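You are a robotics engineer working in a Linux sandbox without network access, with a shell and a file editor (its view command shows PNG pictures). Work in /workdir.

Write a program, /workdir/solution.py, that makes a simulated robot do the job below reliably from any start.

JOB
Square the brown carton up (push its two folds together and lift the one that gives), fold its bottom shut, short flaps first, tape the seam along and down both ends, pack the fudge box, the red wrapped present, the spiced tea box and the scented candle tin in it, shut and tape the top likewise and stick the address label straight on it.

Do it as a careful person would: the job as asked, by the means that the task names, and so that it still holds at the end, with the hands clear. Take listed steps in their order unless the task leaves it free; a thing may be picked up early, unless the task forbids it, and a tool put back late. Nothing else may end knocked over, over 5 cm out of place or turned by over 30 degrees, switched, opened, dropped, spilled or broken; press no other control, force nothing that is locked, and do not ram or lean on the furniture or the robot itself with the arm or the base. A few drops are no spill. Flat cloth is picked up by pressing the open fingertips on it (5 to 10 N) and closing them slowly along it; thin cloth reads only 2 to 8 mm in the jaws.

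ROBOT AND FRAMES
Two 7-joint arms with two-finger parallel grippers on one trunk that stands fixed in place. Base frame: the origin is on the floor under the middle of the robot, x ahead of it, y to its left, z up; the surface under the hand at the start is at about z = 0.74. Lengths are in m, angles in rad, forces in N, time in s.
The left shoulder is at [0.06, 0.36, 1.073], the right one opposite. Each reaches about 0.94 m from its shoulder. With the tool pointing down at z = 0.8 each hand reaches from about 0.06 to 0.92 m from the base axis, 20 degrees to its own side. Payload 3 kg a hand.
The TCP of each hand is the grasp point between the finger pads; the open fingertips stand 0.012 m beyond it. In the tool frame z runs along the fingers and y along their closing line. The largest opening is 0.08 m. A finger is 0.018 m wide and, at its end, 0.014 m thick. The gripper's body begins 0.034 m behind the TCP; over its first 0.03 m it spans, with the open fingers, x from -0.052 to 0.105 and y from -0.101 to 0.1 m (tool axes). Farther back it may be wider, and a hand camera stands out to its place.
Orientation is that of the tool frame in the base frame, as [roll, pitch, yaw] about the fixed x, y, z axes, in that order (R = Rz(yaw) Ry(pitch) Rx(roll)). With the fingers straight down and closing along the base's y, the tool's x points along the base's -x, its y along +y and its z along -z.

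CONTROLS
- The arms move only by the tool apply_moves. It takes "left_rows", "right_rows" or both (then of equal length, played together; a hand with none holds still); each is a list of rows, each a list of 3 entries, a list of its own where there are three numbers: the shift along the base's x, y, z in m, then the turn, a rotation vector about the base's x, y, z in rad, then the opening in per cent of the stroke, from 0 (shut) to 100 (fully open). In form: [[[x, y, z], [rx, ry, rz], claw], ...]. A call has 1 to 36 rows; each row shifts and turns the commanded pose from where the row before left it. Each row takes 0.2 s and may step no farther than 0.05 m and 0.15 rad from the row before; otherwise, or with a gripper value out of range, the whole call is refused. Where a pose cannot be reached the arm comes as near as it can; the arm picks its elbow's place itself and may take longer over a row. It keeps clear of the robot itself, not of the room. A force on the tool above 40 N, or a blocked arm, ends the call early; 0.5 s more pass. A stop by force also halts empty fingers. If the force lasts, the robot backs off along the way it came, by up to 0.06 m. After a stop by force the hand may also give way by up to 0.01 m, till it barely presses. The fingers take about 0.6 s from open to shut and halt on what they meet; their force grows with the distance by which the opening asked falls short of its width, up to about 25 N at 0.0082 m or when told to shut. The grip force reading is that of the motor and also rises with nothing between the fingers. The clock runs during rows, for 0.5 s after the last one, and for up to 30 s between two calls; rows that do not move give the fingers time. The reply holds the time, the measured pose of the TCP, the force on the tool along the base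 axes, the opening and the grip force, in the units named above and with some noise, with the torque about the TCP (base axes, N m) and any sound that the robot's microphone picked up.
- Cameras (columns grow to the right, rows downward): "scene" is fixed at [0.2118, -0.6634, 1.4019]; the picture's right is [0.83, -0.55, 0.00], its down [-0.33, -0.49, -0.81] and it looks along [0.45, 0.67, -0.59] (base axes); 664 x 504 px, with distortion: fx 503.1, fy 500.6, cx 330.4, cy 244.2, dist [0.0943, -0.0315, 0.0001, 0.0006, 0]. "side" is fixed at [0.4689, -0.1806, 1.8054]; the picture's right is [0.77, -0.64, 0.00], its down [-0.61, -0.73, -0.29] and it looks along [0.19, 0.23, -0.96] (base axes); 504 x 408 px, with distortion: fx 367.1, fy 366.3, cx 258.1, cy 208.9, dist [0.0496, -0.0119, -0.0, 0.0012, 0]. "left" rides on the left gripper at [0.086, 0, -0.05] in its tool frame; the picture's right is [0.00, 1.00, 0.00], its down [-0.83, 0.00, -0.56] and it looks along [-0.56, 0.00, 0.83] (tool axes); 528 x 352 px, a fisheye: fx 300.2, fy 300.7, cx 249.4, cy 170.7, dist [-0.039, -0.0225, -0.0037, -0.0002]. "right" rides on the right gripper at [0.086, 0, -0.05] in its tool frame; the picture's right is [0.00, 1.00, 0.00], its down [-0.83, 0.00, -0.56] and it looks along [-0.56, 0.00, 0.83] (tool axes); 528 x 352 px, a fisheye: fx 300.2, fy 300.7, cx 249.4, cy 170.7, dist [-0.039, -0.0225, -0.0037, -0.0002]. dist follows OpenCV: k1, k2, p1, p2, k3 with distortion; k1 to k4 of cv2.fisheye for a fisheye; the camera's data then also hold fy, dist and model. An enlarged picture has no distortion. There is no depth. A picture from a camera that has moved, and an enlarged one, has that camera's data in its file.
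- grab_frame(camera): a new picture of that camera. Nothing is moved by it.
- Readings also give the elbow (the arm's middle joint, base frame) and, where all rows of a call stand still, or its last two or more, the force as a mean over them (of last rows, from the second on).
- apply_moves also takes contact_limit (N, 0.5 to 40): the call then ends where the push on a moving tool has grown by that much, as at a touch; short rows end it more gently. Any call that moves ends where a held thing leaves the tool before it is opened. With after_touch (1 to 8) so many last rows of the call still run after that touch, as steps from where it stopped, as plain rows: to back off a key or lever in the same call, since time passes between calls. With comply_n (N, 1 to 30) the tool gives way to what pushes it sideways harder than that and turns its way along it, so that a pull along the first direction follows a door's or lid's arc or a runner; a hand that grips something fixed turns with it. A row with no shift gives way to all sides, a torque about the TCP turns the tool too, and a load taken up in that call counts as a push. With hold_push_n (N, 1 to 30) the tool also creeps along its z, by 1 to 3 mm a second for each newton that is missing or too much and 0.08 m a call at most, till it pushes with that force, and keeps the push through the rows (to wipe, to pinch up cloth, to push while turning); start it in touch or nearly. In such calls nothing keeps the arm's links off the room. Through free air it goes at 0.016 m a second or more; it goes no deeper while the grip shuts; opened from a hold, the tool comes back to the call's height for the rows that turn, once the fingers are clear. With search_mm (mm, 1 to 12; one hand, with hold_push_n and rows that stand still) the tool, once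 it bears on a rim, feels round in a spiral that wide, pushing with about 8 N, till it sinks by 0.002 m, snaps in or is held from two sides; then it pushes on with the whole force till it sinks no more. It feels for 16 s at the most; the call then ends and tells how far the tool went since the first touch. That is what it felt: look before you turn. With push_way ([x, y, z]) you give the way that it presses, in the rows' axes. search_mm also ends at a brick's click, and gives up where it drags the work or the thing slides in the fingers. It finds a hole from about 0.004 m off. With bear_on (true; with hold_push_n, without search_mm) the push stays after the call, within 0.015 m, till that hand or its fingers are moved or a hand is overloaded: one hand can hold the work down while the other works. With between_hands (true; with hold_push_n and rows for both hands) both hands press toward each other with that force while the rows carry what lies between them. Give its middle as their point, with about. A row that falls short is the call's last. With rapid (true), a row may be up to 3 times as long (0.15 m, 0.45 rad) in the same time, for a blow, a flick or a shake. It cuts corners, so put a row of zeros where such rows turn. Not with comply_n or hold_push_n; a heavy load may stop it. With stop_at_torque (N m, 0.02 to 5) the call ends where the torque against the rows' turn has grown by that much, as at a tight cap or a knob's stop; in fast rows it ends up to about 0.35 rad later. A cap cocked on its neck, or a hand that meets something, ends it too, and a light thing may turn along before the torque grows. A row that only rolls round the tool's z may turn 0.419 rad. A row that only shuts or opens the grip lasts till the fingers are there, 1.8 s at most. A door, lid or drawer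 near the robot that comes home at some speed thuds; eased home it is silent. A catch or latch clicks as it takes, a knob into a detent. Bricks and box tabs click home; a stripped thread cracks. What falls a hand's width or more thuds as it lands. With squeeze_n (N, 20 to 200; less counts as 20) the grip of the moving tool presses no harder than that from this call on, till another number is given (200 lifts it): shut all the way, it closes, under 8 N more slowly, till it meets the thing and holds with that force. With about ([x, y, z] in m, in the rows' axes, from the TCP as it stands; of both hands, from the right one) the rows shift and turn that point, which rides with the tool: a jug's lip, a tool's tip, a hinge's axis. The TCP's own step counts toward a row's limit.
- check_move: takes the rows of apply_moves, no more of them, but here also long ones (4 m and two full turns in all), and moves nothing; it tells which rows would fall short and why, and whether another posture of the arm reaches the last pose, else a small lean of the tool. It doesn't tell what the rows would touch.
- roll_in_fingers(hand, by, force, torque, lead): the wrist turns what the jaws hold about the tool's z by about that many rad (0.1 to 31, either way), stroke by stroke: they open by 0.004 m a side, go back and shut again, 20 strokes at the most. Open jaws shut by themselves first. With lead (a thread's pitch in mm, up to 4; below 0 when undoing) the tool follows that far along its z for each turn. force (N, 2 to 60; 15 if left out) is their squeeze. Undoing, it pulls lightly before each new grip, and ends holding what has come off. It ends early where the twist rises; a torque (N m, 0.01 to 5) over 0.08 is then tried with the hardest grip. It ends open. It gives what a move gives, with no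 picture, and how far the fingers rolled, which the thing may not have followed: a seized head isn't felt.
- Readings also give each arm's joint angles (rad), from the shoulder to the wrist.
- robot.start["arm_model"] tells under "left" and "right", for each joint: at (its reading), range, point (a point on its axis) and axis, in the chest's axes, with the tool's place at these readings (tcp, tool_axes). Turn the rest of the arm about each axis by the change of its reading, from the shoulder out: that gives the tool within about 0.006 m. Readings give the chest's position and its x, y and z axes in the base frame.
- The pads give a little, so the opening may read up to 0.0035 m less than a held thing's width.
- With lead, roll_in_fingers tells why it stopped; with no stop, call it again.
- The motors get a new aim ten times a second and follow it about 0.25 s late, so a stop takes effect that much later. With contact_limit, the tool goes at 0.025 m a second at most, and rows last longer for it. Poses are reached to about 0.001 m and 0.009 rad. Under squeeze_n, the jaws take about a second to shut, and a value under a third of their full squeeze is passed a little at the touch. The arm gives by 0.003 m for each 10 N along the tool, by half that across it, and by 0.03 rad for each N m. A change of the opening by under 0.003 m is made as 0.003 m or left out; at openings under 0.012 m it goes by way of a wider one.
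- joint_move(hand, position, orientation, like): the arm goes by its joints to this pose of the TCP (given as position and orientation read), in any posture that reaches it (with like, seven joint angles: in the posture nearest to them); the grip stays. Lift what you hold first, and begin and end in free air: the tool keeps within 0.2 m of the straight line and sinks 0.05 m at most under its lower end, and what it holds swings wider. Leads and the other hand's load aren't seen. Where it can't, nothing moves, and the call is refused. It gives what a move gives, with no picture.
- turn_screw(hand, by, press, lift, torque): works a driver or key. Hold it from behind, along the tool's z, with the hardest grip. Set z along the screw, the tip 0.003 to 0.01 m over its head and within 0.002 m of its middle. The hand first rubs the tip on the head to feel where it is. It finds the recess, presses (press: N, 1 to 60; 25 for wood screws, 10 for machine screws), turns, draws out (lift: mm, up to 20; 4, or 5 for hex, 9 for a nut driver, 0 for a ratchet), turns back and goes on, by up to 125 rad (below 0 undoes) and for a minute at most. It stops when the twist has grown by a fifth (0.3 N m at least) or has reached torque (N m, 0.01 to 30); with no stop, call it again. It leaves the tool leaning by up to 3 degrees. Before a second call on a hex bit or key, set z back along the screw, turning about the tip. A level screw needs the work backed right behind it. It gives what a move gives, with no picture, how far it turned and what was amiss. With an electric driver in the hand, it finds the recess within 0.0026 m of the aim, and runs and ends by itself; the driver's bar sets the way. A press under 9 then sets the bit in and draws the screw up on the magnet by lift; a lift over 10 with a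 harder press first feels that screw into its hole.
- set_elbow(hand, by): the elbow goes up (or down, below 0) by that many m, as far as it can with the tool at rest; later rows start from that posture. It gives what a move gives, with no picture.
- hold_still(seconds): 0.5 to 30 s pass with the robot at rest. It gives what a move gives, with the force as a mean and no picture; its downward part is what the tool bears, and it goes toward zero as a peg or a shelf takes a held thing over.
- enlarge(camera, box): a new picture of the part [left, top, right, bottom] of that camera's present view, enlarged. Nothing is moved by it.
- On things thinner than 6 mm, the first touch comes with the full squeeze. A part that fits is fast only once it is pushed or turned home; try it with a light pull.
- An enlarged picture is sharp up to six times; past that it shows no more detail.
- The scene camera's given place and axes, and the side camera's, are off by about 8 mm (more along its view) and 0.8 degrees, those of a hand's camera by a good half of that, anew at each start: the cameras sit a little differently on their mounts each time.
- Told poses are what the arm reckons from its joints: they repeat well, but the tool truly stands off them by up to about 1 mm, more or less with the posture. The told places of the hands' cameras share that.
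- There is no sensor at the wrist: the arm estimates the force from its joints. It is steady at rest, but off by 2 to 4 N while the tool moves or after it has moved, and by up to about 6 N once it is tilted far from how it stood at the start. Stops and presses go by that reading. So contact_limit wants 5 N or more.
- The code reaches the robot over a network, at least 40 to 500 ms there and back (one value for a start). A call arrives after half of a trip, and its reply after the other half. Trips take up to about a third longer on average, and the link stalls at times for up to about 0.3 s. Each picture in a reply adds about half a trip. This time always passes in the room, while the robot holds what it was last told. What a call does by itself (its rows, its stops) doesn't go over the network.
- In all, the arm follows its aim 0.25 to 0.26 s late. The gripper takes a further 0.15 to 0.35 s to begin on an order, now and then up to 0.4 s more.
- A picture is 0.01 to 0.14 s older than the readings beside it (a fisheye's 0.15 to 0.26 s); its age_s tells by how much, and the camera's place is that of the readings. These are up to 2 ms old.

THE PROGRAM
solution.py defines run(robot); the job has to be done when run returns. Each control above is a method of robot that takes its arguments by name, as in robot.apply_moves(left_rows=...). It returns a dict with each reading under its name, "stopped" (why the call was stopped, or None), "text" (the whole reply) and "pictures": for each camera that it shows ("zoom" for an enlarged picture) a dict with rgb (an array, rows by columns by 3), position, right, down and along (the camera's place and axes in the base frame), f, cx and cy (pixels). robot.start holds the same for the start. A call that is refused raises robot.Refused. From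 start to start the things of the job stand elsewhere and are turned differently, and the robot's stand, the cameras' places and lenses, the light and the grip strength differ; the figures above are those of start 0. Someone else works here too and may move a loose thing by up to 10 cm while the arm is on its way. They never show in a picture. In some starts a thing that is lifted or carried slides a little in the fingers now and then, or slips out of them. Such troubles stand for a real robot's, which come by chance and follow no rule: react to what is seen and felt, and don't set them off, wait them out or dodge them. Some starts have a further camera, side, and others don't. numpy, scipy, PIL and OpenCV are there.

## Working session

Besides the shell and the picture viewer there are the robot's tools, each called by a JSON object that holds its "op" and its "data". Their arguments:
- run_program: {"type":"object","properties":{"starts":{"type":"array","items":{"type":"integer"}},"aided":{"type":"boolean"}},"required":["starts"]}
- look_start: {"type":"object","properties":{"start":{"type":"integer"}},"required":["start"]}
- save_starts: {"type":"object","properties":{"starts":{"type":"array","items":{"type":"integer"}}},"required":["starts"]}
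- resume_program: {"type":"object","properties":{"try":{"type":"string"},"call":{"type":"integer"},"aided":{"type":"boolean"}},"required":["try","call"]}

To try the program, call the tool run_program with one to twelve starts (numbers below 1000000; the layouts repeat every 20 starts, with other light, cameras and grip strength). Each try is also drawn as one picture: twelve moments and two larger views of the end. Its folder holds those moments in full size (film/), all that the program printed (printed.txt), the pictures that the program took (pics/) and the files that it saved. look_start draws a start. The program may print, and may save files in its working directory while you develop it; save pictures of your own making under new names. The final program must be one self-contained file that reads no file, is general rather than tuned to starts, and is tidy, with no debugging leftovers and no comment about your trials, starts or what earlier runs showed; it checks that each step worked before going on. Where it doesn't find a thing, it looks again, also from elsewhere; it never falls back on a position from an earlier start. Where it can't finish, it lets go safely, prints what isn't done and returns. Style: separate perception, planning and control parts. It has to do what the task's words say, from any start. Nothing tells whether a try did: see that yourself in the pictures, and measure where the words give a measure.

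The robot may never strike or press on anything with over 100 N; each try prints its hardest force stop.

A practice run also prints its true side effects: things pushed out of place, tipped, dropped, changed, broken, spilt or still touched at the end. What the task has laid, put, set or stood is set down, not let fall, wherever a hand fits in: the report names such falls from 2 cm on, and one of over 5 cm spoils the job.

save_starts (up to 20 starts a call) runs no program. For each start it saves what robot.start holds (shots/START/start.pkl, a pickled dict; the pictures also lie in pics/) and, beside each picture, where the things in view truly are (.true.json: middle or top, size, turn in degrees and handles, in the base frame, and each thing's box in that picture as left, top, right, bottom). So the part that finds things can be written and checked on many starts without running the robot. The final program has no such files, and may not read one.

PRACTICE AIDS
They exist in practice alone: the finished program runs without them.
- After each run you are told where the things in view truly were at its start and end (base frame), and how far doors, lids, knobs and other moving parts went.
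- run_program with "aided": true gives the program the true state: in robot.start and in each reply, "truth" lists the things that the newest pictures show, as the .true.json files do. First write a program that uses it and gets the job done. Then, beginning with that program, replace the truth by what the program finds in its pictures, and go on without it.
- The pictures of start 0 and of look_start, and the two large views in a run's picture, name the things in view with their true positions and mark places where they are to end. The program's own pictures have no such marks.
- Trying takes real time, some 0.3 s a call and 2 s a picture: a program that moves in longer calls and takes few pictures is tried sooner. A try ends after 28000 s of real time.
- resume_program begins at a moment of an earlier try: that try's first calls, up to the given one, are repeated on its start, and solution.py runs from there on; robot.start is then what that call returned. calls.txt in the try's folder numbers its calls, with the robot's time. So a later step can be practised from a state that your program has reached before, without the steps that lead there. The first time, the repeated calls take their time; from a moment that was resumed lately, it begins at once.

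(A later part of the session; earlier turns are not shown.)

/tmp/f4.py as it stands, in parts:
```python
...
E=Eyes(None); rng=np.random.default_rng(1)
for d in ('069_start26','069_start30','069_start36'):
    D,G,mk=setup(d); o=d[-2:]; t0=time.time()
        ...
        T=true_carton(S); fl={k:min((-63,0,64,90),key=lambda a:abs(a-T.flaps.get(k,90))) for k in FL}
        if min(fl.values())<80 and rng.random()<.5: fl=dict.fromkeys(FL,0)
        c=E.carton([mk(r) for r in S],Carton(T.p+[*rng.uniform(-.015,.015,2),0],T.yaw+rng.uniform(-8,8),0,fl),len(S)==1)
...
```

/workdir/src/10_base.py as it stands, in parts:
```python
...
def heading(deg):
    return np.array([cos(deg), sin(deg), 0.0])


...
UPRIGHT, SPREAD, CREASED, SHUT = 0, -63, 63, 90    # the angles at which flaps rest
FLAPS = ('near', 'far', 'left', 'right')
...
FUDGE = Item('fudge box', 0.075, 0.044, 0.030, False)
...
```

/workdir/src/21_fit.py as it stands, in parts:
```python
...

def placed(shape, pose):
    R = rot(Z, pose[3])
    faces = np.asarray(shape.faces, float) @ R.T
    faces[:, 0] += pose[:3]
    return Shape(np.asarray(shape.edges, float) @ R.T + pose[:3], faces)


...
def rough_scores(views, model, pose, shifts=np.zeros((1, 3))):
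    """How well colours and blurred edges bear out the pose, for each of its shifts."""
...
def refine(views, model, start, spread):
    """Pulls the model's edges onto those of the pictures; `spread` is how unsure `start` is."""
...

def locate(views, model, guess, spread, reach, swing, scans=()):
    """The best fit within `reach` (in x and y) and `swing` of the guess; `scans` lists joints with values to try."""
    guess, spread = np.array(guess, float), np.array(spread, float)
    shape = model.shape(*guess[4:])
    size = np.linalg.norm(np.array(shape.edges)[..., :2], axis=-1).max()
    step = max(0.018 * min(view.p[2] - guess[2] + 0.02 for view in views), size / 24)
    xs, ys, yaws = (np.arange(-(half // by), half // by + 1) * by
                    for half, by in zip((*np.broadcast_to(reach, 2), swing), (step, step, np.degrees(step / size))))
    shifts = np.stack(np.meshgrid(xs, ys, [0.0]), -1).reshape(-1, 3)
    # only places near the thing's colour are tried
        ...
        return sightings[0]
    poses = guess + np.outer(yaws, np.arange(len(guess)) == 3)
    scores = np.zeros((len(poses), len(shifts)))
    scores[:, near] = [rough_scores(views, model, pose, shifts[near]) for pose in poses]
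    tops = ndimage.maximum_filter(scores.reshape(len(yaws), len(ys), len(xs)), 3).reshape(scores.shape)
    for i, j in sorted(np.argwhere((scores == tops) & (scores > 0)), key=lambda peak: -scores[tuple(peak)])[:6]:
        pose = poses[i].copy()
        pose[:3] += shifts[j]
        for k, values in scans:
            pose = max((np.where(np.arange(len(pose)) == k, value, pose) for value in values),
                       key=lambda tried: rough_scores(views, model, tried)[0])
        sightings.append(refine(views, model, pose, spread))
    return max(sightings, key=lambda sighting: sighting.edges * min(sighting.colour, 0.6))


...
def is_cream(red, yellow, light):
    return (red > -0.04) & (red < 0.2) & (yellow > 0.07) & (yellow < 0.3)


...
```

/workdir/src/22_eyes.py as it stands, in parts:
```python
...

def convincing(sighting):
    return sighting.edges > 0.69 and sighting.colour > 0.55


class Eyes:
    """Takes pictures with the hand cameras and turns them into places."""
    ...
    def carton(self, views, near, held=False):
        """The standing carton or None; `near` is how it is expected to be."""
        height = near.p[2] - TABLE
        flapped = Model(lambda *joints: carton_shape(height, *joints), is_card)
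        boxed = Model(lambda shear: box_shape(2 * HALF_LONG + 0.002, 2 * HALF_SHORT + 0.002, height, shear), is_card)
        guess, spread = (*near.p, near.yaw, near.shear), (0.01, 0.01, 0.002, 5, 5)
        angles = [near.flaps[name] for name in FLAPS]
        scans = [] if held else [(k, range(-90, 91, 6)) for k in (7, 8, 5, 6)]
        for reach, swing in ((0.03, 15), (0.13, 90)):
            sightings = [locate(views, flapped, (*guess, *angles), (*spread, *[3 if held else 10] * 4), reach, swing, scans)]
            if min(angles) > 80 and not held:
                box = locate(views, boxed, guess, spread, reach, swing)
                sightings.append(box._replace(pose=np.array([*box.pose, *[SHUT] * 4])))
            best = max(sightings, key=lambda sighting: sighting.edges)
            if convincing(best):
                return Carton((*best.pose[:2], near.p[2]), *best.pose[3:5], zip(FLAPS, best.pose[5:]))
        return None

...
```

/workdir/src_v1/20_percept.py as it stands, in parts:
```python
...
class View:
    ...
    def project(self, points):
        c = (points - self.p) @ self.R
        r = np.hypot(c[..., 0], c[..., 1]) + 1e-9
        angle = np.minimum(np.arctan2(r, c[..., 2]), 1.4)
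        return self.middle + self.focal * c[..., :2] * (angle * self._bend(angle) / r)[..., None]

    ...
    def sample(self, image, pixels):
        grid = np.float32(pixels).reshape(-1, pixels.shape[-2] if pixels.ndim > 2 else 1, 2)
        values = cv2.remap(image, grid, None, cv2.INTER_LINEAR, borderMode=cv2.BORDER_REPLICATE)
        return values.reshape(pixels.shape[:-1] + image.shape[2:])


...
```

```bash
cd /workdir; python3 - <<'E'
s=open('src/21_fit.py').read()
s=s.replace('''def locate(views, model, guess, spread, reach, swing, scans=()):
    """The best fit within `reach` (in x and y) and `swing` of the guess; `scans` lists joints with values to try."""''','''def locate(views, model, guess, spread, reach, swing):
    """The best fit within `reach` (in x and y) and `swing` of the guess."""''')
s=s.replace('''        for k, values in scans:
            pose = max((np.where(np.arange(len(pose)) == k, value, pose) for value in values),
                       key=lambda tried: rough_scores(views, model, tried)[0])
''','')
s=s.replace('''    return max(sightings, key=lambda sighting: sighting.edges * min(sighting.colour, 0.6))
''','''    return max(sightings, key=merit)


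def rescan(views, model, sighting, spread, joints, values):
    """Tries each of these joints at all values, in case it is not where it was expected."""
    for k in joints:
        tries = [np.where(np.arange(len(spread)) == k, value, sighting.pose) for value in values]
        best = max(tries, key=lambda pose: rough_scores(views, model, pose)[0])
        if abs(best[k] - sighting.pose[k]) > 6:
            sighting = max(sighting, refine(views, model, best, np.array(spread)), key=merit)
    return sighting
''')
s=s.replace('''def placed(shape, pose):''','''def merit(sighting):
    return sighting.edges * min(sighting.colour, 0.6)


def convincing(sighting):
    return sighting.edges > 0.69 and sighting.colour > 0.55


def placed(shape, pose):''')
s=s.replace("(red > -0.04) & (red < 0.2) & (yellow > 0.07) & (yellow < 0.3)","(red > -0.04) & (red < 0.18) & (yellow > 0.06) & (yellow < 0.25)")
open('src/21_fit.py','w').write(s)
s=open('src/22_eyes.py').read()
s=s.replace('''def convincing(sighting):
    return sighting.edges > 0.69 and sighting.colour > 0.55


''','')
a=s.index("        guess, spread = (*near.p"); b=s.index("            if convincing(best)")
s=s[:a]+'''        angles = [near.flaps[name] for name in FLAPS]
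        guess = (*near.p, near.yaw, near.shear, *angles)
        spread = (0.01, 0.01, 0.002, 5, 5, *[3 if held else 10] * 4)
        for reach, swing in ((0.03, 15), (0.13, 90)):
            best = locate(views, flapped, guess, spread, reach, swing)
            if not held:
                best = rescan(views, flapped, best, spread, (7, 8, 5, 6), range(-90, 91, 4))
            if not held and min(angles) > 80:
                box = locate(views, boxed, guess[:5], spread[:5], reach, swing)
                best = max(best, box._replace(pose=np.array([*box.pose, *[SHUT] * 4])), key=merit)
'''+s[b:]
open('src/22_eyes.py','w').write(s)
E
python3 - <<'E'
s=open('/tmp/f4.py').read()
s=s[:s.index("    K=G[11]")]+'''    for S in (G[30:32],P[3:4],G[48:50]):
        v=mk(S[0]); t=G[49]['known'][FUDGE.name]; a,b=np.meshgrid(np.linspace(-.03,.03,9),np.linspace(-.018,.018,7)); c=v.sample(v.colour,v.project(np.array(t['centre'])+.015*Z+np.outer(a,heading(t['yaw']))+np.outer(b,heading(t['yaw']+90)))); print('  ',np.percentile(c,[10,50,90],axis=0).T.round(2).tolist())
'''
s=s.replace("rng.random()<.5","rng.random()<.7").replace("'069_start26','069_start30','069_start36'","'069_start26','069_start28','069_start30','069_start36'")
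open('/tmp/f4.py','w').write(s)
E
python3 /tmp/f4.py
```

```text
26 |1.4 -0.1 -0.3 1 |0.8 0.3 -0.4 1 |1.3 -0.2 -0.1 1 |0.5 -0.0 0.1 3 |2.0 0.1 0.6 2 |0.7 0.1 0.4 0 |1.2 0.0 -0.2 1 |0.8 -0.3 0.2 1 |1.2 -0.2 0.3 1 |0.3 0.2 -0.2 3 |0.7 0.2 -0.3 1 |0.7 0.1 0.5 0 |0.8 0.2 0.4 0 8s
 moved [0.88 0.96 0.  ] 3s tape [[], []] untaped ['seam', 'near end', 'far end']
 in [[1, 0, 0, 0], [1, 0, 0, 0], [1, 1, 0, 0], [1, 1, 1, 0], [1, 1, 1, 1], [1, 1, 1, 1]]
   [[0.19, 0.21, 0.23], [0.22, 0.26, 0.28], [-1.04, -0.76, -0.47]]
   [[0.05, 0.09, 0.16], [0.13, 0.15, 0.2], [-0.16, 0.11, 0.27]]
   [[0.08, 0.09, 0.12], [0.12, 0.14, 0.17], [0.1, 0.22, 0.31]]
28 |1.9 -0.2 -0.2 1 |1.0 0.2 -0.4 1 |0.8 0.2 -0.1 1 |0.9 0.2 0.1 3 |2.3 -0.3 0.7 2 |1.0 0.0 0.3 0 |1.4 -0.0 -0.1 1 |0.1 -0.1 0.2 1 |0.6 -0.0 0.0 1 |0.7 0.3 -0.2 3 |0.5 0.4 -0.4 2 |1.3 0.1 0.6 0 |0.8 0.1 0.4 0 8s
 moved [0.72 0.37 0.  ] 3s tape [[], []] untaped ['seam', 'near end', 'far end']
 in [[1, 0, 0, 0], [1, 0, 0, 0], [1, 1, 0, 0], [1, 1, 1, 0], [1, 1, 1, 1], [1, 1, 1, 1]]
   [[0.19, 0.22, 0.23], [0.23, 0.27, 0.3], [-1.06, -0.71, -0.47]]
   [[0.07, 0.1, 0.16], [0.14, 0.16, 0.22], [-0.2, 0.07, 0.23]]
   [[0.09, 0.11, 0.13], [0.14, 0.16, 0.18], [-0.04, 0.03, 0.15]]
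30 |0.2 -0.2 -0.5 1 |0.8 -0.2 -0.6 1 |0.5 0.0 -0.3 1 |0.5 -0.3 0.0 3 |2.1 -0.5 0.6 1 |0.8 -0.2 0.2 0 |0.1 -0.0 -0.3 2 |0.5 -0.1 0.1 2 |0.7 -0.3 0.2 2 |0.9 -0.1 -0.1 4 |1.4 -0.2 -0.3 1 |0.4 -0.1 0.4 0 |0.6 -0.0 0.6 0 8s
 moved [ 0.48 -0.12  0.  ] 3s tape [[], []] untaped ['seam', 'near end', 'far end']
 in [[0, 0, 0, 0], [1, 0, 0, 0], [1, 1, 0, 0], [1, 1, 1, 0], [1, 1, 1, 1], [1, 1, 1, 1]]
   [[0.19, 0.21, 0.22], [0.23, 0.26, 0.28], [-1.0, -0.72, -0.46]]
   [[0.06, 0.1, 0.16], [0.13, 0.16, 0.21], [-0.26, 0.03, 0.19]]
   [[0.07, 0.09, 0.14], [0.11, 0.14, 0.16], [0.03, 0.16, 0.24]]
36 |0.3 0.0 -0.2 2 |0.3 0.2 -0.5 0 |0.1 -0.1 -0.3 0 |0.9 0.1 0.0 3 |1.8 -0.2 0.7 2 |0.8 0.1 0.8 0 |0.2 -0.0 -0.2 1 |0.4 0.1 0.2 1 |0.1 -0.1 0.1 1 |1.0 0.1 -0.1 3 |0.6 0.6 -0.1 2 |0.9 -0.1 0.6 0 |1.3 -0.4 0.6 0 7s
 moved [-0.05  0.09  0.  ] 3s tape [[], []] untaped ['seam', 'near end', 'far end']
 in [[1, 0, 0, 0], [1, 0, 0, 0], [1, 1, 0, 0], [1, 1, 1, 0], [1, 1, 1, 1], [1, 1, 1, 1]]
   [[0.18, 0.21, 0.22], [0.22, 0.26, 0.29], [-1.03, -0.71, -0.47]]
   [[0.05, 0.1, 0.16], [0.13, 0.17, 0.21], [-0.25, 0.03, 0.26]]
   [[0.09, 0.1, 0.14], [0.13, 0.15, 0.18], [-0.04, 0.1, 0.19]]
```

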